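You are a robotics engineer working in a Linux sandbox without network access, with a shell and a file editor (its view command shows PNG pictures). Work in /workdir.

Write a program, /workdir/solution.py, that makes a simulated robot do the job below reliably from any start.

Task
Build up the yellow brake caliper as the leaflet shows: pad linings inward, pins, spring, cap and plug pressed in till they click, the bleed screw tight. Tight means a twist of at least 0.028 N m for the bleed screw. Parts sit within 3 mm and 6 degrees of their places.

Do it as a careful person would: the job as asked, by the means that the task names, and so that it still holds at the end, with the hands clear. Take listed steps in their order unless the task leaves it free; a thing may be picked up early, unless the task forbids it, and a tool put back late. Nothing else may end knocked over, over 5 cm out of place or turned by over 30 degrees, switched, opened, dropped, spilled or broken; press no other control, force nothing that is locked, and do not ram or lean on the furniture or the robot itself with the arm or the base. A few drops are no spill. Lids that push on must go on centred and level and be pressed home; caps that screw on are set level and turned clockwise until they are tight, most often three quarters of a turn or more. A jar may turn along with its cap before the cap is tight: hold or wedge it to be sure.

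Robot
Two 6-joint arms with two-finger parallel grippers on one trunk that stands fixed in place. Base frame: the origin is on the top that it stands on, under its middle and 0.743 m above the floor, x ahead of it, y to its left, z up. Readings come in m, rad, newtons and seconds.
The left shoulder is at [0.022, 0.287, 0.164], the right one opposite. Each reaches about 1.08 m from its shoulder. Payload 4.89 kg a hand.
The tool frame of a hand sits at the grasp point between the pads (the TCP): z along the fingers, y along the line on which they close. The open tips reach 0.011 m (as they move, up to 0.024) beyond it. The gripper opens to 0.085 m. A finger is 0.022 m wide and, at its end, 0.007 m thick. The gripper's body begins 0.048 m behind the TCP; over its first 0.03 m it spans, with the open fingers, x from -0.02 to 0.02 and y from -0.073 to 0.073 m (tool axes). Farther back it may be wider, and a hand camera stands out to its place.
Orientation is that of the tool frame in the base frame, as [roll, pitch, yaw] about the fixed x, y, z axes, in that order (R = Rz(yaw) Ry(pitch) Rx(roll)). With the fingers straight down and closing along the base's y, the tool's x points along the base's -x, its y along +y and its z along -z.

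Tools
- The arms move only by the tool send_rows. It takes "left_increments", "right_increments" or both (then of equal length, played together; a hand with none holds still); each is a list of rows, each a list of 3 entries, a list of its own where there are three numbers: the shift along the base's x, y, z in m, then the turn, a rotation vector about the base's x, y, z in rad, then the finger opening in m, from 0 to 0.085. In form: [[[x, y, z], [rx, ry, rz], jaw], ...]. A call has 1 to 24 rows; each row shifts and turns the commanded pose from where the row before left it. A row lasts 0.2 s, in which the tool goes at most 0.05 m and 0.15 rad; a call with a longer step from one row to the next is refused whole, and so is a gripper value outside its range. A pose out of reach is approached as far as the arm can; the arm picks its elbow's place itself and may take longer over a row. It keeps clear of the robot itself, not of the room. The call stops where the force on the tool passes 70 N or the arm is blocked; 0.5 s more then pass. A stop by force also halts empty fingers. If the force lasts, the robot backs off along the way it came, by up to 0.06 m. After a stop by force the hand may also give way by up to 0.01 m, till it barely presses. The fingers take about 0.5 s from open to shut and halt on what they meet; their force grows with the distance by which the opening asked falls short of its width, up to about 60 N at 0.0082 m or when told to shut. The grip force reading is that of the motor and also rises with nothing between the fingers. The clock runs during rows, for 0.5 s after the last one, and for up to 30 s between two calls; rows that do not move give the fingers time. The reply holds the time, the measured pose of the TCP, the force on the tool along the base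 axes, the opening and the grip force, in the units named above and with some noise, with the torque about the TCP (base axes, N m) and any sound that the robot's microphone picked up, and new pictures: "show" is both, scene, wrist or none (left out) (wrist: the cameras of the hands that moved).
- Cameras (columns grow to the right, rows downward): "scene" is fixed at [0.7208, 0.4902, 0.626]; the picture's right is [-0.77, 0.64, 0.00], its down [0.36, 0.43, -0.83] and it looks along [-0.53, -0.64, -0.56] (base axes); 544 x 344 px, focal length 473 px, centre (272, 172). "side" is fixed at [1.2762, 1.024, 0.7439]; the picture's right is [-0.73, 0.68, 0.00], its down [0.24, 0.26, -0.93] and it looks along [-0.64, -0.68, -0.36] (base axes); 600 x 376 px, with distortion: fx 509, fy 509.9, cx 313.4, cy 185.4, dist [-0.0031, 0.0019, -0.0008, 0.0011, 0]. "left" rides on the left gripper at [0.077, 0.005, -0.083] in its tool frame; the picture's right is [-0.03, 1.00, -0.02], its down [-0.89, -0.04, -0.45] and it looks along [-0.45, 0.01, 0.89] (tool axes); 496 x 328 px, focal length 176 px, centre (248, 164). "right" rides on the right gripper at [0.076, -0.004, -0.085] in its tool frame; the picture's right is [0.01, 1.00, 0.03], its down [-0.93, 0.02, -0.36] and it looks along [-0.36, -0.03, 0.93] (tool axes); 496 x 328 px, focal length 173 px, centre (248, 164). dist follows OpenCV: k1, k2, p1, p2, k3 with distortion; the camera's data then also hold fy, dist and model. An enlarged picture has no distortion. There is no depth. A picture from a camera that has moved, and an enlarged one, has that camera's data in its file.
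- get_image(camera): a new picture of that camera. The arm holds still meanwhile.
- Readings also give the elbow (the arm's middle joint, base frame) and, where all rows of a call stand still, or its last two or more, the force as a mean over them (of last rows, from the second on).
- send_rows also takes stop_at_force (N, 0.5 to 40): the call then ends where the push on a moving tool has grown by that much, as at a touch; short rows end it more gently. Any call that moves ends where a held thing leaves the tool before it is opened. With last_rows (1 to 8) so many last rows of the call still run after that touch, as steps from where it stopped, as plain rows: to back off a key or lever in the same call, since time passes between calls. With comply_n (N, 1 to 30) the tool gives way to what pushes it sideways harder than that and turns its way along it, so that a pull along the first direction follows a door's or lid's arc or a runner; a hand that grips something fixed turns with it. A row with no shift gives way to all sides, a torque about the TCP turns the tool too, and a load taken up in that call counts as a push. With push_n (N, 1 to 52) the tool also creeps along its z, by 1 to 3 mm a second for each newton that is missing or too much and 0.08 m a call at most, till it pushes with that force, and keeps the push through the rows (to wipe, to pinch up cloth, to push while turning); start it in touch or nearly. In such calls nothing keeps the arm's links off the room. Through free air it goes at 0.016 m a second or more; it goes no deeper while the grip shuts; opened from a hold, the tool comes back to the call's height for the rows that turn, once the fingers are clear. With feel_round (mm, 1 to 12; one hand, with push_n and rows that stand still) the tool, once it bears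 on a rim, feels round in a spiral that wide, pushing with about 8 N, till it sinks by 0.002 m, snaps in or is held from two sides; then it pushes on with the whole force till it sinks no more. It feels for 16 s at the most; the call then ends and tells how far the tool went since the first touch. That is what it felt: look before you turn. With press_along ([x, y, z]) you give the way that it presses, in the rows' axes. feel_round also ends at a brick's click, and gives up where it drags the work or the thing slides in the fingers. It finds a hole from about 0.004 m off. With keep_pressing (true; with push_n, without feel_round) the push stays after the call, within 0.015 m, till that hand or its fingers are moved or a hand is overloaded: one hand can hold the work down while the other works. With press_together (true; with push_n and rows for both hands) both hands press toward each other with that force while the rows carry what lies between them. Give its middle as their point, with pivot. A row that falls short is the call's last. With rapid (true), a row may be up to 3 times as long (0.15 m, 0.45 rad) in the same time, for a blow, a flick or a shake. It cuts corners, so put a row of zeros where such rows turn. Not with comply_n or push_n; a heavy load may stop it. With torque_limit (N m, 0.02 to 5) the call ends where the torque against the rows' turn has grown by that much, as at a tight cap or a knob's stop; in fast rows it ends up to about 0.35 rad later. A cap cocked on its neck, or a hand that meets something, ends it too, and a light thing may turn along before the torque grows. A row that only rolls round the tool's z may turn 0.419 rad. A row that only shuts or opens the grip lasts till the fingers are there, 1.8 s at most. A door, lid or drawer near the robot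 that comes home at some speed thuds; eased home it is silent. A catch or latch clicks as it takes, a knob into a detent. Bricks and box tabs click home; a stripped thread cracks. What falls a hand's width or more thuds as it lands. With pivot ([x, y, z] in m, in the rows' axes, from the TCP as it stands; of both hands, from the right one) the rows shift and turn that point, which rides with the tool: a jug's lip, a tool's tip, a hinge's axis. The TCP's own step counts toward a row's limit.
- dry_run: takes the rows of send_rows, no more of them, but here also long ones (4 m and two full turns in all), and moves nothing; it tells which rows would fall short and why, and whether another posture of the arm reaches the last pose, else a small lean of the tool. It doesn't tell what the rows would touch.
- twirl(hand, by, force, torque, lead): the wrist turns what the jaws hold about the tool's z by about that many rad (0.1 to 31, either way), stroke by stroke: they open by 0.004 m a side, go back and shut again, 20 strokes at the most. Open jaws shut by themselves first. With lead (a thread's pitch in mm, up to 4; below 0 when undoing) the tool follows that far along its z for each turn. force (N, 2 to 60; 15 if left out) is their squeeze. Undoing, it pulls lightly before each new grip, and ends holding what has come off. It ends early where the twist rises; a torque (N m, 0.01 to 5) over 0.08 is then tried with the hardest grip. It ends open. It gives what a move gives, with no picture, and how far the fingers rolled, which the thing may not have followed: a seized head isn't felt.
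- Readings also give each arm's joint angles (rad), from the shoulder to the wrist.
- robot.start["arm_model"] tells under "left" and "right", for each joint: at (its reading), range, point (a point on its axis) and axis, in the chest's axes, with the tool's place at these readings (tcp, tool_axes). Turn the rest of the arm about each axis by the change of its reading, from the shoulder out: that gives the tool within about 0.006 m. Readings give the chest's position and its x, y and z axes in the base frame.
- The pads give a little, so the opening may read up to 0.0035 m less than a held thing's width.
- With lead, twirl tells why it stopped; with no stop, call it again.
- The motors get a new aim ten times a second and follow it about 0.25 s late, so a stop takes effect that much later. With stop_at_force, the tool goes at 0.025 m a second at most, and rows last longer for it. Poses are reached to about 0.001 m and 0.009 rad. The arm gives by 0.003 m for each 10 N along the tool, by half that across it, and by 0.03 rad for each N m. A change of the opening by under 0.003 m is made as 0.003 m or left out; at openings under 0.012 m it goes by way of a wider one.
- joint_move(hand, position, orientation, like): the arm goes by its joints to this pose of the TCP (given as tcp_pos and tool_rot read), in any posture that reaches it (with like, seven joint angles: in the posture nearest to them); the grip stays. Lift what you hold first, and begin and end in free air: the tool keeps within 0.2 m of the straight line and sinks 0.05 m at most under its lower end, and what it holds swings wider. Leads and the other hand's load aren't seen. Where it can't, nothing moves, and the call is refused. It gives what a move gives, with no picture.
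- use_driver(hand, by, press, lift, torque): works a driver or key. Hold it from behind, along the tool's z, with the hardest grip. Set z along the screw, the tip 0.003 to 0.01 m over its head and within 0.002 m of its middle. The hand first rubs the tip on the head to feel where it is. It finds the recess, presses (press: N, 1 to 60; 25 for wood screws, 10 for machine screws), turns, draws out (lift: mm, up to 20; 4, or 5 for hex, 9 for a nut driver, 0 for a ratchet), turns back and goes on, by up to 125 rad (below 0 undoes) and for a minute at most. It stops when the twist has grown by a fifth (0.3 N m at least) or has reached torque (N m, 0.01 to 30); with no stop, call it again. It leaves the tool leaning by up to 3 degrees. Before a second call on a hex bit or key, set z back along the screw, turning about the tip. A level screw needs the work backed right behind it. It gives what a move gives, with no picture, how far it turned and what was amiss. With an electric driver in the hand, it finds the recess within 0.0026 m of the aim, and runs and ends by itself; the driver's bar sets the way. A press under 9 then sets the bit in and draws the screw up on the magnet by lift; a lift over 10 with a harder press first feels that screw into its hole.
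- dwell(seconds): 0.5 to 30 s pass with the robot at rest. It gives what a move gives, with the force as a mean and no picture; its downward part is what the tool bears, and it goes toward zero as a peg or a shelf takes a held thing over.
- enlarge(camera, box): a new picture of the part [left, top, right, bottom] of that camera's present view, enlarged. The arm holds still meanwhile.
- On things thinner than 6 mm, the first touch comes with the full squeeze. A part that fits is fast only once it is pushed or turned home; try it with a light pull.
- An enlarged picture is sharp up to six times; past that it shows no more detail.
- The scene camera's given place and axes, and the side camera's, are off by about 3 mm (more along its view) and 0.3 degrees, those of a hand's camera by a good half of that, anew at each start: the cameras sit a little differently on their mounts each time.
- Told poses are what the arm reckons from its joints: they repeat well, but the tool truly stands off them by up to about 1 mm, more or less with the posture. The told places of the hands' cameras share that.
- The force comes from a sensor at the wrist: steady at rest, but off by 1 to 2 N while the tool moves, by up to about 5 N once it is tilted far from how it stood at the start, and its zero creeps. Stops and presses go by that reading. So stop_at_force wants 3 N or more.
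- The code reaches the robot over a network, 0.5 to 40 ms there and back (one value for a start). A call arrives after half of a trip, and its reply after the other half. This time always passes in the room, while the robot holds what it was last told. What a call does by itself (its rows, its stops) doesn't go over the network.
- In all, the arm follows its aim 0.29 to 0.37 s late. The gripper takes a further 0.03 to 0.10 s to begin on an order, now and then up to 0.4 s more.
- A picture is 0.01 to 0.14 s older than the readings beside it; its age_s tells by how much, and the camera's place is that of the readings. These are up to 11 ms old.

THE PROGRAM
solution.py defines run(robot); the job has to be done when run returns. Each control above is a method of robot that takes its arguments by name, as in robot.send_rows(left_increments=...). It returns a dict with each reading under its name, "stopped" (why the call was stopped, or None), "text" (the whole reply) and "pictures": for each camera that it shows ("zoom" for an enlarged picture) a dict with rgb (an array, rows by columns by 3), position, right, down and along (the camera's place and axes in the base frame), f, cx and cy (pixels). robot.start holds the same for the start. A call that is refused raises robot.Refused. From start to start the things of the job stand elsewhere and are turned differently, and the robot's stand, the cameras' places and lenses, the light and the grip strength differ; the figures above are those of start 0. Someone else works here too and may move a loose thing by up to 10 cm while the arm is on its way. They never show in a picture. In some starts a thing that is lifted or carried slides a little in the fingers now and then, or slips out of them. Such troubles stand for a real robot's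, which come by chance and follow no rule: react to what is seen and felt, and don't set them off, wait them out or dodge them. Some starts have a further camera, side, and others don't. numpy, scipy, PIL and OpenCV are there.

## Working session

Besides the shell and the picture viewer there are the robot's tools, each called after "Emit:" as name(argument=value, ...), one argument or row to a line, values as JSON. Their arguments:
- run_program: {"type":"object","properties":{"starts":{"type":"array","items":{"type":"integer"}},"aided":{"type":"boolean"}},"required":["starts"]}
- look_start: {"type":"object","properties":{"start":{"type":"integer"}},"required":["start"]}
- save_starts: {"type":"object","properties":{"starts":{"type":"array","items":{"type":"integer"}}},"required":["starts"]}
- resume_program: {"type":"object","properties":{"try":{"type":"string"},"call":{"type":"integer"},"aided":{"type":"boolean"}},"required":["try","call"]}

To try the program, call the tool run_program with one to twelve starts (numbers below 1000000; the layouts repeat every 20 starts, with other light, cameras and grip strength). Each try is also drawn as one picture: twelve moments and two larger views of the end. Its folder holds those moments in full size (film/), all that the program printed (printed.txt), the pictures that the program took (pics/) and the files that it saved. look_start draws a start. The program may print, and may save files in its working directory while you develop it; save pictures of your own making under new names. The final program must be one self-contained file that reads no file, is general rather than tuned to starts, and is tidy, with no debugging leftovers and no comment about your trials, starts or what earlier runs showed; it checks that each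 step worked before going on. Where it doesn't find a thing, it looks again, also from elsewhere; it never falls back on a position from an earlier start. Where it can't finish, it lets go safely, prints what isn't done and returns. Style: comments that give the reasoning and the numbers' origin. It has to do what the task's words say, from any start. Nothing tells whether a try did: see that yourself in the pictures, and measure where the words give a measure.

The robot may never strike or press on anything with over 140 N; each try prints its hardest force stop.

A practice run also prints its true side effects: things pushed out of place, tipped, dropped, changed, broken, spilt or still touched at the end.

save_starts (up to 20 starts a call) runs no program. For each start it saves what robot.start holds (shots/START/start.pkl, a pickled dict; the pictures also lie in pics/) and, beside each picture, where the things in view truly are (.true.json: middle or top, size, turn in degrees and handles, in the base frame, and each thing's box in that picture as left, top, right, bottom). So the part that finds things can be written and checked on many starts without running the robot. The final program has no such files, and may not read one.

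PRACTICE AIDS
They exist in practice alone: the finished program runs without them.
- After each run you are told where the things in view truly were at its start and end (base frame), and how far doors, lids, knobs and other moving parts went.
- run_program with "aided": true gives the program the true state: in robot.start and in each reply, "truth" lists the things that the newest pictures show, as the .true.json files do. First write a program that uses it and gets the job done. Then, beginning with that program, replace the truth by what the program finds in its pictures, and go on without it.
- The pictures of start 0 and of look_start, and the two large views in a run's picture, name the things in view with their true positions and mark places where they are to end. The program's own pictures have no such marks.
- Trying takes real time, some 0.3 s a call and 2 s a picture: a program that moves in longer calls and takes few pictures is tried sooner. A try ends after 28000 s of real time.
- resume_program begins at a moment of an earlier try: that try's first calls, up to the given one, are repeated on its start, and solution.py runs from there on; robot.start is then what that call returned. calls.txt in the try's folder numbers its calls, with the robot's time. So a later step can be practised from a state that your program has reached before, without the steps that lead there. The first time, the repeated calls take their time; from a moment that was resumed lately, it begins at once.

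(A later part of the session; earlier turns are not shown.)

```bash
cd /workdir && ls && wc -l src/*.py dev/*.py && cat src/a_head.py src/b_shape.py
```

```text
data
dev
mk.sh
mont.py
pics
runs
shots
solution.py
src
start0
v
   89 src/a_head.py
  108 src/b_shape.py
  136 src/c_models.py
   94 src/d_arm.py
  225 src/e_vision.py
  110 src/f_search.py
   21 dev/armv.py
   60 dev/base.py
   17 dev/cstat.py
   45 dev/e1.py
   38 dev/e10.py
   15 dev/e11.py
   33 dev/e12.py
   18 dev/e13.py
   14 dev/e2.py
   24 dev/e3.py
   17 dev/e4.py
   33 dev/e5.py
   37 dev/e6.py
   30 dev/e7.py
   38 dev/e8.py
   54 dev/e9.py
   78 dev/fitdims.py
   22 dev/kin.py
   11 dev/leafv.py
   34 dev/lib.py
   27 dev/m_block.py
   33 dev/m_cal.py
   34 dev/m_cal2.py
   19 dev/m_fing.py
   31 dev/m_rack.py
   20 dev/m_rack2.py
   38 dev/mech.py
    3 dev/sv.py
   18 dev/t2.py
   16 dev/t3.py
   14 dev/t4.py
   34 dev/tri.py
   23 dev/ut.py
 1711 total
"""Builds up the yellow brake caliper: pads, pins, spring, bleed screw, inlet plug, dust cap."""
import functools
import itertools
import math

import cv2
import numpy as np
from scipy.spatial import ConvexHull, cKDTree
from scipy.spatial.distance import cdist
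from scipy.spatial.transform import Rotation

MM = 0.001
DEG = math.pi / 180
X, Y, Z = np.eye(3)
ZERO = np.zeros(3)
HANDS = ("left", "right")


class Trouble(Exception):
    """A step did not work out as it should; the text says what was seen or felt."""


# ---------------------------------------------------------------------------------------------
# Poses
# ---------------------------------------------------------------------------------------------

def norm(v):
    return float(np.linalg.norm(v))


def unit(v):
    return v / np.maximum(np.linalg.norm(v, axis=-1, keepdims=True), 1e-12)


def wrap(angle):
    return (angle + math.pi) % (2 * math.pi) - math.pi


def turn(vector):
    """The matrix of a rotation vector."""
    return cv2.Rodrigues(np.asarray(vector, float))[0]


def turn_between(first, second):
    """The rotation vector, about the base's axes, that takes one orientation into the other."""
    return Rotation.from_matrix(second @ first.T).as_rotvec()


class Pose:
    """A frame: its origin p, its axes as the columns of R, and the size s of what it carries."""

    def __init__(self, p=ZERO, R=np.eye(3), s=1.0):
        self.p, self.R, self.s = np.array(p, float), np.array(R, float), float(s)

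    def __matmul__(self, inner):
        return Pose(self.out(inner.p), self.R @ inner.R, self.s * inner.s)

    def out(self, points):
        """Points given in this frame, in the frame around it."""
        return self.p + self.s * np.asarray(points, float) @ self.R.T

    def into(self, points):
        return (np.asarray(points, float) - self.p) @ self.R / self.s

    def inverse(self):
        return Pose(self.into(ZERO), self.R.T, 1 / self.s)

    def shifted(self, by):
        return Pose(self.p + by, self.R, self.s)

    @property
    def yaw(self):
        return math.atan2(self.R[1, 0], self.R[0, 0])

    @property
    def lean(self):
        """The angle between this frame's z and the vertical."""
        return math.acos(np.clip(self.R[2, 2], -1, 1))


def upright(p, yaw, s=1.0):
    return Pose(p, turn(yaw * Z), s)


def pointing_down(yaw):
    """The tool's axes with the fingers straight down and the camera's side facing along yaw."""
    return turn(yaw * Z) @ np.diag([1.0, -1.0, -1.0])


# ---------------------------------------------------------------------------------------------
# Shapes: things as sets of convex solids, from which their visible edges follow
# ---------------------------------------------------------------------------------------------

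def box(xs, ys, zs):
    return np.array(list(itertools.product(xs, ys, zs)), float)


def prism(outline, ys):
    """An outline in the x-z plane, drawn out along y."""
    return np.array([(x, y, z) for x, z in outline for y in ys], float)


def circle(centre, axis, radius, corners=32):
    """A circle about the x (0), y (1) or z (2) axis."""
    angles = np.arange(corners) * 2 * math.pi / corners
    points = np.tile(np.array(centre, float), (corners, 1))
    points[:, (axis + 1) % 3] += radius * np.cos(angles)
    points[:, (axis + 2) % 3] += radius * np.sin(angles)
    return points


def turned(centre, axis, profile, corners=32):
    """A convex turned part; profile lists (place along the axis, radius)."""
    return np.vstack([circle(np.array(centre, float) + at * np.eye(3)[axis], axis, radius, corners)
                      for at, radius in profile])


def mirrored(outline):
    return list(outline) + [(-x, z) for x, z in outline]


class Shape:
    """solids: corner lists in mm. loops: (closed line, the way it faces), such as a hole's rim.
    blinds: solids that hide what is behind them but whose own edges are too soft to measure."""

    def __init__(self, solids, loops=(), blinds=()):
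        edges, self.hulls, self.triangles = [], [], []
        for number, corners in enumerate(list(solids) + list(blinds)):
            hull = ConvexHull(corners * MM)
            middle = hull.points.mean(0)
            reach = np.linalg.norm(hull.points - middle, axis=1).max()
            self.hulls.append((np.unique(hull.equations.round(7), axis=0), middle, reach))
            self.triangles += list(hull.points[hull.simplices])
            if number >= len(solids):
                continue
            normals = hull.equations[:, :3]
            for i, triangle in enumerate(hull.simplices):
                for k, j in enumerate(hull.neighbors[i]):
                    if j > i and normals[i] @ normals[j] < 0.99999:
                        edges.append((*hull.points[np.delete(triangle, k)], normals[i], normals[j]))
        self.corners = np.vstack(list(solids) + list(blinds)) * MM
        self.middle = (self.corners.min(0) + self.corners.max(0)) / 2
        self.radius = np.linalg.norm(self.corners - self.middle, axis=1).max()
        # Faces that meet at under 25 degrees belong to a round surface: only its outline shows.
        sharp = [first @ second < math.cos(25 * DEG) for _, _, first, second in edges]
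        for line, facing in loops:
            edges += [(a, b, facing, facing) for a, b in zip(line * MM, np.roll(line * MM, 1, 0))]
            sharp += [True] * len(line)
        self.start, self.end, self.face_a, self.face_b = (np.array(v) for v in zip(*edges))
        self.sharp = np.array(sharp)

    def skin(self):
        """Points all over the surface, about 4 mm apart: what the arms have to keep clear of."""
        points = []
        for a, b, c in self.triangles:
            u, v = (np.linspace(0, 1, 2 + int(norm(side) / (3 * MM))) for side in (b - a, c - a))
            u, v = (w.reshape(-1, 1) for w in np.meshgrid(u, v))
            points.append((a + u * (b - a) + v * (c - a))[(u + v)[:, 0] <= 1.001])
        points = np.vstack(points)
        return points[np.unique((points / (4 * MM)).round(), axis=0, return_index=True)[1]]

    def hides(self, eye, points, grown=-0.05 * MM):
        """Which points are hidden from the eye by this shape, grown by so much all round."""
        hidden = np.zeros(len(points), bool)
        rays = eye - points
        ways = unit(rays)
        if not np.any(np.linalg.norm(np.cross(self.middle - points, ways), axis=1) < self.radius):
            return hidden
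        for planes, middle, reach in self.hulls:
            passing = np.linalg.norm(np.cross(middle - points, ways), axis=1)
            near = np.flatnonzero(~hidden & (passing < reach + 2 * max(grown, 0)))
            if not len(near):
                continue
            height = points[near] @ planes[:, :3].T + planes[:, 3] - grown
            climb = rays[near] @ planes[:, :3].T + 1e-12
            crossing = -height / climb
            enters = np.where(climb < 0, crossing, 0).max(1).clip(0)
            leaves = np.where(climb > 0, crossing, 1).min(1).clip(None, 1)
            hidden[near] = enters < leaves
        return hidden

    def edges(self, eye, spacing):
        """Points along the edges that show from the eye, and the edges' directions there."""
        front_a = np.sum((eye - self.start) * self.face_a, 1) > 0
        front_b = np.sum((eye - self.start) * self.face_b, 1) > 0
        shown = (front_a != front_b) | (self.sharp & front_a)
        start, run = self.start[shown], (self.end - self.start)[shown]
        lengths = np.linalg.norm(run, axis=1)
        ends = np.cumsum(lengths)
        marks = np.arange(spacing / 2, ends[-1], spacing)
        edge = np.searchsorted(ends, marks)
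        points = start[edge] + run[edge] * (1 - (ends[edge] - marks) / lengths[edge])[:, None]
        seen = ~self.hides(eye, points)
        return points[seen], unit(run[edge][seen])
```

```bash
cd /workdir && cat src/c_models.py src/d_arm.py
```

```text
# All measures below are in mm at size 1 and were taken from calibrated close-up pictures. The
# caliper, its parts and their holders share one size factor, which is measured at run time.

# Caliper: origin on the bench under its middle, x along the disc, y the way that the pins go in.
BOSS_X, BOSS_Y, BOSS_TOP = 53.45, 43.95, 100.8
PIN_X, PIN_Z, WASHER_Y = 22.95, 95.15, -40.05
WALL_Y, DISC_Y, BRIDGE_TOP = 26.5, 10.7, 91.5


def caliper_shape():
    def wall(inset, top):
        return mirrored([(66.7 - inset / 2, top), (69.7 - inset, top - 3 + inset / 2),
                         (69.7 - inset, 45.4), (46.9 - inset / 2, 23.4 + inset)])

    arc = [(130 * math.sin(a), 130 * math.cos(a) - 57.55) for a in np.linspace(-0.32, 0.32, 13)]
    solids = [prism(arc + mirrored([(40, 24)]), (-DISC_Y, DISC_Y)),
              box((-100.25, 100.25), (-71.7, 71.7), (0, 6))]
    blinds = [box((-45, 45), (-30, 30), (23, 32)), box((-88, 88), (-11, 11), (6, 45))]
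    loops = []
    for side in (-1, 1):
        boss, washer = (side * BOSS_X, BOSS_Y, 0), (side * PIN_X, 0, PIN_Z)
        bridge = [(39.5, BRIDGE_TOP), (63, BRIDGE_TOP), (68.7, 85.8), (68.7, 76), (37, 76), (37, 86)]
        solids += [
            turned(boss, 2, [(70, 9.3), (BOSS_TOP, 9.3)]),
            turned(washer, 1, [(-38.4, 6.8), (WASHER_Y, 6.8)]),
            prism([(side * x, z) for x, z in bridge], (-32.5, 32.5)),
            np.vstack([prism(wall(0, 78.8), [side * 26.6]), prism(wall(2, 79.15), [side * 53.45]),
                       prism(wall(0, 81.15), [side * 29.5, side * 51.45])]),
            turned((0, 0, 53.5), 1, [(side * 45, 24.8), (side * 58.2, 24.8), (side * 62.1, 21)])]
        blinds.append(box((side * 36.9, side * 69), (-30, 30), (29, 77)))
        loops += [(circle((side * BOSS_X, BOSS_Y, BOSS_TOP), 2, 4.9), Z),
                  (circle((side * PIN_X, WASHER_Y, PIN_Z), 1, 4.25), -Y)]
        loops += [(circle((0, side * WALL_Y, 53.5), 1, r), -side * Y) for r in (20.4, 12.75)]
        for end in (-1, 1):
            lug_ys = (end * WALL_Y, end * 38.3)
            solids += [
                np.vstack([turned(washer, 1, [(y, 7) for y in lug_ys]),
                           box((side * PIN_X - 7, side * PIN_X + 7), lug_ys, [77])]),
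                turned((side * 57.4, 0, 62.45), 1, [(end * 53, 7.15), (end * 56.7, 7.15)], 12)[1::2]]
            loops.append((circle((side * 90.2, end * 61.1, 7), 2, 7.8), Z))
    return Shape(solids, loops, blinds)


# Pad: origin at the top of the back plate, in the middle; the lining faces -y.
PAD_HEIGHT, PLATE_HALF, LINING_Y = 71.6, 2.36, -11.9


def pad_shape():
    plate = mirrored([(32.3, -PAD_HEIGHT), (35.85, -68), (35.85, -24.2), (31.55, -5.2), (26.85, 0)])
    lining = [(0.9, -71), (29.7, -71), (31.8, -69), (31.8, -32.8), (22.3, -29.5), (0.9, -27.1)]
    return Shape([prism(plate, (-PLATE_HALF, PLATE_HALF))] +
                 [prism([(side * x, z) for x, z in lining], (LINING_Y, -PLATE_HALF))
                  for side in (-1, 1)])


# Rack and block: origin on the bench under the middle. The places on them are those of the parts'
# own origins.
RACK_SLOT_Y, RACK_FLOOR = 33.4, 12.3
BLOCK_TOP, CRADLE_XS, CRADLE_Y, CRADLE_Z = 18.5, (-71.25, -23.35), -40.55, 31.35


def rack_shape():
    rails = [box((-42.8, 42.8), (slot * RACK_SLOT_Y + side * 8.7, slot * RACK_SLOT_Y + side * 15.7),
                 (11, 27.6)) for slot in (-1, 1) for side in (-1, 1)]
    return Shape([box((-52.55, 52.55), (-62.15, 62.15), (0, RACK_FLOOR))] + rails)


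def block_shape():
    posts = [box((x + side * 3.4, x + side * 10.1), (end * 20.3, end * 27.4), (17, 31.95))
             for x in CRADLE_XS for side in (-1, 1) for end in (-1, 1)]
    return Shape([box((-100.2, 100.2), (-71.25, 71.25), (0, BLOCK_TOP))] + posts)


# Spring: origin under its middle, level with its feet; x along it. Only the upper face shines,
# so the sheet is drawn thinner than it is.
SPRING_HEIGHT = 26.2


def spring_shape():
    half = [(7.35, SPRING_HEIGHT), (9.15, 9.9), (30.9, 9.9), (38.4, 1.3), (48.1, 1.3)]
    line = np.array([(-x, z) for x, z in half[::-1]] + half)
    strips = [(a, b, unit(b - a)[::-1] * (0.2, -0.2)) for a, b in zip(line, line[1:])]
    return Shape([prism([a, b, b + under, a + under], (-10.55, 10.55)) for a, b, under in strips])


def leaflet_shape():
    """Origin under the middle; the printed board leans back by 30 degrees, towards +y."""
    board = prism([(-90.5, 0), (-87.5, 0), (55, 249), (53, 250)], (-197.5, 197.5))
    ribs = [prism([(-86, 2), (75, 2), (8, 166)], (x - 1, x + 1)) for x in (-118, 118)]
    base = box((-88, 90.5), (-197.5, 197.5), (0, 2))
    return Shape([solid[:, [1, 0, 2]] for solid in (board, base)],
                 blinds=[rib[:, [1, 0, 2]] for rib in ribs])


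# Pin: origin where the shank leaves the head, x towards the point.
PIN_LENGTH, HEAD_LENGTH = 80.0, 11.0
PIN = Shape([turned(ZERO, 0, [(0, 2.5), (75, 2.5), (PIN_LENGTH, 1)]),
             turned(ZERO, 0, [(-HEAD_LENGTH, 4.55), (0, 4.55)])])

# Screw, plug and cap: origin in the middle of the top, z up.
SCREW_LENGTH, PLUG_LENGTH, CAP_LENGTH = 30.5, 22.7, 14.0
SCREW = Shape([turned(ZERO, 2, [(0, 2.35), (-4.1, 3.45), (-7, 3.45)]),
               turned(ZERO, 2, [(-11, 6.1), (-20.2, 6.1)], 6),
               turned(ZERO, 2, [(-20, 4.1), (-28, 4.1), (-SCREW_LENGTH, 2.5)])],
              blinds=[turned(ZERO, 2, [(-7, 2.6), (-11, 2.6)], 12)])
PLUG = Shape([turned(ZERO, 2, [(0, 6.2), (-11.5, 6.2)]),
              turned(ZERO, 2, [(-11.5, 8.6), (-13.3, 8.6)]),
              turned(ZERO, 2, [(-13, 4.4), (-PLUG_LENGTH, 4.0)])])
CAP = Shape([turned(ZERO, 2, [(0, 5.3), (-1.5, 6.4), (-CAP_LENGTH, 6.4)])])
CALIPER, PAD, SPRING = caliper_shape(), pad_shape(), spring_shape()
RACK, BLOCK, LEAFLET = rack_shape(), block_shape(), leaflet_shape()


def finger_reach(gap):
    """How far the fingertips stand beyond the TCP: the linkage swings them out as they shut."""
    return MM * np.interp(gap / MM, [0, 10, 20, 30, 40, 50, 60, 70, 85.3],
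                          [24.2, 24.33, 24.0, 23.4, 22.3, 20.8, 18.8, 16.2, 10.96])


@functools.lru_cache(maxsize=None)
def gripper_shape(gap):
    """The gripper in the tool frame. Only the two pads are measured; the linkage just hides."""
    half, tip = gap / MM / 2 * 1.004, finger_reach(gap) / MM
    corner = [(6.05 + 4.95 * math.cos(a), tip - 4.95 + 4.95 * math.sin(a))
              for a in np.linspace(0, math.pi / 2, 6)]
    outline = mirrored([(11, tip - 37.5)] + corner)
    solids, blinds = [], [box((-32, 32), (-40, 40), (-130, -66))]
    for side in (-1, 1):
        solids += [prism(outline, (side * (half + a), side * (half + b)))
                   for a, b in ((0, 1.56), (1.56, 6.62))]
        knuckle = box((-15, 15), (side * (half + 1), side * (half + 22)), (tip - 60, tip - 39))
        blinds += [box((-8.5, 8.5), (side * (half + 6.8), side * (half + 16)), (tip - 40, tip - 5)),
                   np.vstack([knuckle, box((-21, 21), (side * 5, side * 72), (-90, -62))])]
    return Shape(solids, blinds=blinds)


# ---------------------------------------------------------------------------------------------
# The arms as strings of balls. Lengths are from the robot's arm model, girths from pictures with
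# some 15 mm added; the left arm is the mirror image of the right one.
# ---------------------------------------------------------------------------------------------

SHOULDER = np.array([0.06, -0.42, 0.164])
UPPER_ARM, FOREARM, WRIST_SIDE, WRIST_LINK, TOOL_LENGTH = 0.425, 0.392, 0.134, 0.1, 0.242
MIRROR = {"right": np.array([1, 1, 1]), "left": np.array([1, -1, 1])}
# Swing, lift, elbow and roll, each a little short of its stop.
LOWEST, HIGHEST = np.array([-2.9, -1.6, 0.15, -2.98]), np.array([2.9, 1.9, 2.82, 2.98])


def string(start, end, radius):
    """Balls (x, y, z, radius) that overlap along a line."""
    count = 2 + int(norm(np.subtract(end, start)) / (0.6 * radius))
    return np.column_stack([np.linspace(start, end, count), np.full(count, radius)])


# The mast between the arms, as the robot's own guard has it: foot, leaning pole and head.
MAST = np.vstack([string(0.02 * Z, 0.04 * Z, 0.05), string(0.08 * Z, (-0.17, 0, 0.8), 0.03),
                  [(-0.12, 0, 0.85, 0.11)]])


@functools.lru_cache(maxsize=None)
def hand_balls(gap):
    """In the tool frame: the camera with its bracket and the gripper's body, then the fingers."""
    half, tip = gap / MM / 2, finger_reach(gap) / MM
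    body = [(85, 0, -97, 28), (55, 0, -120, 20), (-30, 0, -110, 20), (0, 0, -100, 38)]
    finger = [(0, 30, -75, 28), (0, 46 + half / 5, -55, 20), (0, half + 22, tip - 60, 18),
              (0, half + 12, tip - 40, 14), (0, half + 7, tip - 25, 10)]
    finger += [(x * side, half + y, tip - z, radius) for side in (-1, 1)
               for x, y, z, radius in ((4, 7, 12, 7), (6, 3.3, 4, 3.5))]
    return MM * np.array(body + finger + [(x, -y, z, radius) for x, y, z, radius in finger])


class Posture:
    """How an arm stands, elbow up, with its tool at a pose. reached is False where it cannot."""

    def __init__(self, hand, tool):
        self.hand, self.tool = hand, tool
        mirror = MIRROR[hand]
        across, along = tool.R[:, 0] * mirror, tool.R[:, 2] * mirror
        wrist = tool.p * mirror - TOOL_LENGTH * along - SHOULDER
        spread = math.hypot(wrist[0], wrist[1])
        self.swing = math.atan2(wrist[1], wrist[0]) - math.asin(min(1, WRIST_SIDE / (spread + 1e-9)))
        ahead = np.array([math.cos(self.swing), math.sin(self.swing), 0])
        aside = np.array([-ahead[1], ahead[0], 0])
        link = unit(np.cross(along, aside))
        self.roll = math.atan2(np.cross(across, link) @ along, -link @ across)
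        far = wrist - WRIST_LINK * link - WRIST_SIDE * aside
        bend = (far @ far - UPPER_ARM ** 2 - FOREARM ** 2) / (2 * UPPER_ARM * FOREARM)
        bend = math.acos(min(1, max(-1, bend)))
        lift = math.atan2(far @ ahead, far[2]) - math.atan2(
            FOREARM * math.sin(bend), UPPER_ARM + FOREARM * math.cos(bend))
        angles = np.array([self.swing, lift, bend, self.roll])
        self.reached = (spread > WRIST_SIDE + 0.02 and abs(along @ aside) < 0.95
                        and bool(np.all((angles > LOWEST) & (angles < HIGHEST))))
        up = math.sin(lift) * ahead + math.cos(lift) * Z
        self.limbs = [[(-0.13 * Z, ZERO, 0.07), (0.138 * aside - 0.017 * up, 0.138 * aside + 0.43 * up, 0.075)],
                      [(UPPER_ARM * up + 0.02 * aside, far, 0.056), (far, far + WRIST_SIDE * aside, 0.05)],
                      [(wrist - 0.115 * link, wrist, 0.05), (wrist - 0.015 * along, wrist + 0.11 * along, 0.045)]]

    def arm(self):
        """Three groups of balls: base and upper arm, forearm, wrist."""
        return [(np.vstack([string(*limb) for limb in group]) + (*SHOULDER, 0)) * (*MIRROR[self.hand], 1)
                for group in self.limbs]

    def carried(self, balls):
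        """Balls given in the tool frame, in the base frame."""
        return np.column_stack([self.tool.out(balls[:, :3]), balls[:, 3]])


def held_out(hand, swing, reach, height, roll):
    """The pose of a tool that points down, from its arm's swing and roll and its reach and height."""
    p = SHOULDER * (1, 1, 0) + turn(swing * Z) @ (reach, WRIST_SIDE, height)
    return Pose(p * MIRROR[hand], pointing_down((swing + math.pi - roll) * MIRROR[hand][1]))


def bearings(hand, tool):
    """The inverse of held_out; a tool that leans is taken as if it were set upright."""
    x, y, _ = tool.p * MIRROR[hand] - SHOULDER
    reach = math.sqrt(max(x * x + y * y - WRIST_SIDE ** 2, 1e-4))
    swing = math.atan2(y, x) - math.atan2(WRIST_SIDE, reach)
    yaw = math.atan2(tool.R[1, 0] + tool.R[0, 1], tool.R[0, 0] - tool.R[1, 1])
    roll = Posture(hand, tool).roll
    return np.array([swing, reach, tool.p[2], roll + wrap(swing + math.pi - yaw * MIRROR[hand][1] - roll)])


def gaps_between(balls, others):
    """For each ball, the free distance to the nearest of the others."""
    return (cdist(balls[:, :3], others[:, :3]) - others[:, 3]).min(1) - balls[:, 3]
```

```bash
cd /workdir && cat src/e_vision.py src/f_search.py
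```

```text
# ---------------------------------------------------------------------------------------------
# Measuring: a shape's edges are drawn onto those in the pictures, by least squares
# ---------------------------------------------------------------------------------------------

def tool_pose(readings, hand):
    return Pose(readings[f"{hand}_tcp_pos"],
                Rotation.from_euler("xyz", readings[f"{hand}_tool_rot"]).as_matrix())


class Camera:
    """Holds how far a camera truly sits from where it is told to, in its own axes."""

    def __init__(self, name, picture):
        self.name = name
        self.f, self.centre = picture["f"], np.array([picture["cx"], picture["cy"]], float)
        self.size = np.array(picture["rgb"].shape[1::-1], float)
        self.error = np.zeros(6)
        # The stated mounting errors: 3 mm (more along the view) and 0.3 degrees, half on a hand.
        doubt = np.array([3 * MM, 3 * MM, 6 * MM] + [0.3 * DEG] * 3) * (0.6 if name in HANDS else 1)
        self.knowledge = np.diag(doubt ** -2)

    def true_pose(self, told):
        return told @ Pose(self.error[:3], turn(self.error[3:]))


class Shot:
    """One picture, with how the arms stood when it was taken."""

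    def __init__(self, camera, picture, readings):
        self.camera = camera
        self.tools = {hand: tool_pose(readings, hand) for hand in HANDS}
        self.fingers = {hand: Body(gripper_shape(round(readings[f"{hand}_finger_gap"], 4)), Pose(), hand)
                        for hand in HANDS}
        postures = [Posture(hand, self.tools[hand]) for hand in HANDS]
        self.arms = np.vstack([balls * (1, 1, 1, 0.85) for posture in postures for balls in posture.arm] +
                              [posture.carried(hand_balls(0)[:4]) for posture in postures
                               if posture.hand != camera.name])
        self.rgb = np.asarray(picture["rgb"], np.float32)
        self.size = np.array(self.rgb.shape[1::-1])
        # The told centre counts from the picture's corner, an index from its first pixel's middle.
        self.f, self.centre = picture["f"], np.array([picture["cx"], picture["cy"]]) - 0.5
        if picture.get("dist") is not None:
            plain = np.array([[self.f, 0, self.centre[0]], [0, self.f, self.centre[1]], Z])
            lens = plain.copy()
            lens[1, 1] = picture.get("fy", self.f)
            self.rgb = cv2.undistort(self.rgb, lens, np.array(picture["dist"], float), None, plain)
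        axes = np.column_stack([picture["right"], picture["down"], picture["along"]])
        self.told = Pose(picture["position"], axes)
        self.smoothed = {}

    @property
    def pose(self):
        return self.camera.true_pose(self.told)

    def project(self, points):
        local = self.pose.into(points)
        return self.centre + self.f * local[..., :2] / np.maximum(local[..., 2:], 1e-4)

    def inside(self, pixels, border=2):
        return np.all((pixels >= border) & (pixels <= self.size - 1 - border), axis=-1)

    def smooth(self, blur):
        """The blurred picture, and the colour slope per pixel that its grain alone gives."""
        if blur not in self.smoothed:
            image = cv2.GaussianBlur(self.rgb, (0, 0), blur)
            grain = np.median(np.linalg.norm(np.diff(image[::4], axis=1), axis=2))
            self.smoothed[blur] = image, max(float(grain), 0.3 / blur)
        return self.smoothed[blur]

    def shows(self, points, covers=(), own=None):
        """Which points lie in the picture and are hidden neither by the robot nor by the covers."""
        eye = self.pose.p
        shown = self.inside(self.project(points), 3)
        rays, balls = points[shown] - eye, self.arms[:, :3] - eye
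        depths = unit(rays) @ balls.T
        between = (depths > 0) & (depths < np.linalg.norm(rays, axis=1, keepdims=True))
        shown[shown] = ~np.any(between & (np.sum(balls ** 2, 1) - depths ** 2 < self.arms[:, 3] ** 2), 1)
        for cover in (*self.fingers.values(), *covers):
            if cover is not own:
                frame = cover.pose_in(self)
                shown[shown] = ~cover.shape.hides(frame.into(eye), frame.into(points[shown]))
        return shown

    def scale(self, point):
        """Pixels per metre at that point."""
        return self.f / max(self.pose.into(point)[2], 0.02)


def sample(image, pixels):
    """The picture's values at pixel places of any array shape."""
    flat = np.asarray(pixels, np.float32).reshape(-1, 2).clip(-1e4, 1e4)
    grid = np.vstack([flat, np.zeros((1024 - len(flat) % 1024, 2), np.float32)]).reshape(-1, 1024, 2)
    values = cv2.remap(image, grid, None, cv2.INTER_LINEAR, borderMode=cv2.BORDER_REPLICATE)
    return values.reshape(-1, *image.shape[2:])[:len(flat)].reshape(
        np.shape(pixels)[:-1] + image.shape[2:])


class Body:
    """A shape at a pose: in the base frame, or in the tool frame of the hand that carries it."""

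    def __init__(self, shape, pose, hand=None):
        self.shape, self.pose, self.hand = shape, pose, hand
        self.match = 0.0  # the share of its visible edges that the last fit found in the pictures
        self.points = 0   # how many edge points that was judged on

    def pose_in(self, shot):
        return shot.tools[self.hand] @ self.pose if self.hand else self.pose


def doubt(shift=0.0, rise=0.0, lean=0.0, yaw=0.0, size=0.0):
    """How far a pose may be off before a fit: x, y, z, the turns about them, and the size."""
    return np.array([shift, shift, rise, lean, lean, yaw, size])


def outline(body, shot, others=(), spacing=3.0):
    """The body's visible edge points: in space, in the picture, and the edges' normals there."""
    pose = body.pose_in(shot)
    points, ways = body.shape.edges(pose.into(shot.pose.p), spacing / shot.scale(pose.out(body.shape.middle)))
    points, ways = pose.out(points), ways @ pose.R.T
    keep = shot.shows(points, others, body)
    points, ways = points[keep], ways[keep]
    pixels = shot.project(points)
    along = unit(shot.project(points + 1e-4 * ways) - pixels)
    return points, pixels, along[:, ::-1] * (1, -1)


def nearest_edges(shot, pixels, normals, reach):
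    """Along each normal, the offset in pixels of the likeliest edge, and how clear it is (0..1)."""
    step = max(0.5, reach / 12)
    blur = 0.7 if step < 0.9 else 1.4 if step < 2 else 2.8
    image, grain = shot.smooth(blur)
    count = math.ceil(reach / step) + 2
    offsets = np.arange(-count, count + 1) * step
    along = normals[:, None, ::-1] * (2 * blur, -2 * blur)
    line = pixels[:, None] + offsets[:, None] * normals[:, None]
    before, on, after = (sample(image, line + side * along) for side in (-1, 0, 1))
    profile = (before + on + after) / 3
    slope = np.linalg.norm(profile[:, 2:] - profile[:, :-2], axis=2) / (2 * step)
    # An edge that crosses ours, or mere texture, changes along ours as well.
    sideways = np.linalg.norm(after - before, axis=2)[:, 2:-2] / (4 * blur)
    offsets = offsets[2:-2]
    left, peak, right = slope[:, :-2], slope[:, 1:-1], slope[:, 2:]
    strength = np.where((peak > left) & (peak >= right), peak - 1.5 * sideways - grain, 0).clip(0)
    best = (np.sqrt(strength) * np.exp(-(offsets / reach) ** 2)).argmax(1)
    left, peak, right, strength = (v[np.arange(len(best)), best] for v in (left, peak, right, strength))
    between = 0.5 * (left - right) / np.minimum(left - 2 * peak + right, -1e-6)
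    return offsets[best] + step * between.clip(-0.5, 0.5), (strength / (3 * grain + 1.5 / blur)).clip(0, 1)


def edge_equations(body, shot, others, reach):
    """For each edge point: its miss in pixels, a weight, and how the miss changes with the body's
    7 and the camera's 6 unknowns. The last value is the reach in pixels."""
    pose, camera = body.pose_in(shot), shot.pose
    points, pixels, normals = outline(body, shot, others)
    if not len(points):
        return None
    local = camera.into(points)
    pixel_reach = max(1.8, reach * shot.f / np.median(local[:, 2]))
    misses, weights = nearest_edges(shot, pixels, normals, pixel_reach)
    pull = np.column_stack([normals, -np.sum(normals * local[:, :2], 1) / local[:, 2]])
    pull *= shot.f / local[:, 2:]
    frame = shot.tools[body.hand].R if body.hand else np.eye(3)
    push, arm = pull @ camera.R.T @ frame, (points - pose.p) @ frame
    by_body = np.column_stack([push, np.cross(arm, push), np.sum(arm * push, 1)])
    return misses, weights, by_body, np.hstack([-pull, np.cross(pull, local)]), pixel_reach


def fit(body, shots, doubts, reaches, others=(), calibrate=False):
    """Moves the body onto its edges in the shots, searching so far (m) in each round. With
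    calibrate, the cameras' mounting errors are solved too, with the finger pads as a gauge."""
    first = body.pose
    cameras = list({shot.camera: None for shot in shots}) if calibrate else []
    errors = [camera.error.copy() for camera in cameras]
    count = 7 + 6 * len(cameras)
    prior = np.zeros((count, count))
    prior[:7, :7] = np.diag(np.maximum(doubts, 1e-7) ** -2.0)
    for i, camera in enumerate(cameras):
        prior[7 + 6 * i:13 + 6 * i, 7 + 6 * i:13 + 6 * i] = camera.knowledge
    total, system = np.zeros(count), prior
    for reach in reaches:
        blocks = []
        for shot in shots:
            gauges = [shot.fingers[shot.camera.name]] if calibrate and shot.camera.name in HANDS else []
            for thing in [body] + gauges:
                found = edge_equations(thing, shot, others, reach)
                if found is None:
                    continue
                misses, weights, by_body, by_camera, pixel_reach = found
                slopes = np.zeros((len(misses), count))
                slopes[:, :7] = by_body * (thing is body)
                if calibrate:
                    at = 7 + 6 * cameras.index(shot.camera)
                    slopes[:, at:at + 6] = by_camera
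                blocks.append((misses, weights, slopes, np.full(len(misses), pixel_reach / 3.5)))
        if not blocks:
            break
        misses, weights, slopes, spread = (np.concatenate(v) for v in zip(*blocks))
        step = np.zeros(count)
        for widen in (3, 2, 1.5, 1, 1, 1):
            # Neighbouring points err alike, so each counts for a ninth; far misses for less.
            trust = weights / (9 * spread ** 2) / (1 + ((misses - slopes @ step) / (widen * spread)) ** 2) ** 2
            system = slopes.T @ (slopes * trust[:, None]) + prior
            step = np.linalg.solve(system, slopes.T @ (trust * misses) - prior @ total)
        total += step
        body.pose = Pose(first.p + total[:3], turn(total[3:6]) @ first.R, first.s * (1 + total[6]))
        for i, camera in enumerate(cameras):
            camera.error = errors[i] + total[7 + 6 * i:13 + 6 * i]
    for i, camera in enumerate(cameras):
        own = slice(7 + 6 * i, 13 + 6 * i)
        camera.knowledge = np.linalg.inv(np.linalg.inv(system)[own, own])
    return judge(body, shots, others)


def judge(body, shots, others=(), slack=0.35 * MM):
    """Sets and returns the share of the body's edges that lie on an edge in the pictures."""
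    hits = [np.zeros(0)]
    for shot in shots:
        found = edge_equations(body, shot, others, 1.5 * slack)
        if found is not None:
            hits.append(found[1] * (np.abs(found[0]) < found[4] / 1.5))
    hits = np.concatenate(hits)
    body.points, body.match = len(hits), float(hits.sum() / max(len(hits), 12))
    return body.match


# ---------------------------------------------------------------------------------------------
# Searching: colour tells roughly where a thing may be, its edges tell whether it is there
# ---------------------------------------------------------------------------------------------

# Ranges of log(blue / red), log(green / red) and log(brightness), wide enough for any camera's cast.
YELLOW = ((-9, -1.2), (-0.8, 0), (3.4, 9))
WOOD = ((-1.15, -0.45), (-0.5, -0.13), (3.9, 9))
PAPER = ((-0.4, 0), (-0.25, 0.08), (4.4, 9))
STEEL = ((-0.35, 0.06), (-0.15, 0.07), (4.2, 9))
BENCH = ((0.04, 0.7), (0.02, 0.5), (3.3, 5.15))
RED = ((-9, -0.7), (-9, -0.7), (3.3, 9))
BLACK = ((-9, 9), (-9, 9), (0, 3.95))
CELL = 6 * MM
BENCH_GRID = np.stack(np.meshgrid(np.arange(-0.45, 0.9, CELL), np.arange(-0.75, 0.75, CELL), [0.0],
                                  indexing="ij"), -1)[:, :, 0]


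def likeness(rgb, colour):
    """How well (0..1) pixel values fit a colour's ranges."""
    red, green, blue = np.moveaxis(np.log(rgb + 4), -1, 0)
    result = 1
    for value, (low, high), soft in zip((blue - red, green - red, np.log(rgb.mean(-1) + 4)), colour,
                                        (0.12, 0.08, 0.3)):
        result = result * (0.5 + np.minimum(value - low, high - value) / soft).clip(0, 1)
    return result


class ColourMap:
    """What several pictures agree on about the colours at some height over the whole bench."""

    def __init__(self, shots, bench):
        self.shots, self.bench = shots, bench
        self.level = functools.cache(self.level)
        self.of = functools.cache(self.of)

    def level(self, height):
        points = BENCH_GRID + (self.bench + height) * Z
        views = []
        for shot in self.shots:
            sparse = points[::3, ::3]
            shown = shot.shows(sparse.reshape(-1, 3)).reshape(sparse.shape[:2])
            # A steep view counts for more: less stands in its way.
            steep = unit(shot.pose.p - sparse)[..., 2].clip(0.2)
            weight = cv2.resize((shown * steep).astype(np.float32), points.shape[1::-1])
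            views.append((sample(shot.smooth(0.7)[0], shot.project(points)), weight))
        return views

    def of(self, colour, height):
        views = self.level(height)
        return sum(likeness(rgb, colour) * weight for rgb, weight in views) / (
            0.1 + sum(weight for _, weight in views))

    def places(self, shape, colour, size, count):
        """The likeliest upright poses of a thing: it has its colour, and the bench shows around it."""
        body = shape.skin[shape.skin[:, 2] > 0.3 * shape.corners[:, 2].max()]
        body = size * body[np.linspace(0, len(body) - 1, 60).astype(int)]
        step = max(0.02, round(body[:, 2].max() / 4, 2))
        angles = np.arange(24) * 15 * DEG
        ring = np.column_stack([np.cos(angles), np.sin(angles), 0 * angles])
        ring *= (size * shape.corners.max(0) + 0.015) / np.abs(ring).max(1, keepdims=True)

        def mean_over(points, tint):
            return np.mean([np.roll(self.of(tint, step * round(z / step)), (-round(x / CELL), -round(y / CELL)), (0, 1))
                            for x, y, z in points], 0)

        scores = np.array([mean_over(body @ turn(yaw * Z).T, colour) *
                           (0.15 + mean_over(ring @ turn(yaw * Z).T, BENCH)) for yaw in angles])
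        for _ in range(count):
            yaw, row, column = np.unravel_index(scores.argmax(), scores.shape)
            place = BENCH_GRID[row, column]
            yield upright(place + self.bench * Z, angles[yaw], size), scores.max()
            scores[:, np.linalg.norm(BENCH_GRID - place, axis=2) < min(0.05, 0.6 * shape.radius)] = 0


@functools.lru_cache(maxsize=32)
def edge_field(shot, blur):
    """Per pixel, the way that the picture's edges run near it, as a vector of twice their angle."""
    image, grain = shot.smooth(0.7)
    down, right = np.gradient(image, axis=(0, 1))
    xx, yy, xy = (np.sum(a * b, 2) for a, b in ((right, right), (down, down), (right, down)))
    field = np.dstack([xx - yy, 2 * xy]) / (xx + yy + (2 * grain + 2) ** 2)[..., None]
    field = cv2.GaussianBlur(field, (0, 0), blur) * math.sqrt(1 + blur ** 2 / 2)
    field[[0, -1]] = field[:, [0, -1]] = 0
    return field


def sweep(shape, poses, shots, reach, step, others=()):
    """Slides each pose over a level grid, so far each way. Returns for each one its best score and
    place, the best first."""
    line = step * np.arange(-round(reach / step), round(reach / step) + 1)
    shifts = box(line, line, [0])
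    results = []
    for pose in poses:
        scores = np.zeros(len(shifts))
        for shot in shots:
            scale = shot.scale(pose.out(shape.middle))
            points, _, normals = outline(Body(shape, pose), shot, others, scale * shape.radius / 7)
            if len(points):
                field = edge_field(shot, 2 ** (round(2 * math.log2(max(0.5, 0.5 * step * scale))) / 2))
                twice = np.column_stack([normals[:, 0] ** 2 - normals[:, 1] ** 2, 2 * normals.prod(1)])
                scores += np.einsum("spk,pk->s", sample(field, shot.project(points + shifts[:, None])), twice)
        results.append((scores.max(), pose.shifted(shifts[scores.argmax()])))
    return sorted(results, key=lambda result: -result[0])


def spun(pose, angles):
    """The pose turned about the vertical by each of the angles, in degrees."""
    return [Pose(pose.p, turn(angle * DEG * Z) @ pose.R, pose.s) for angle in angles]
```

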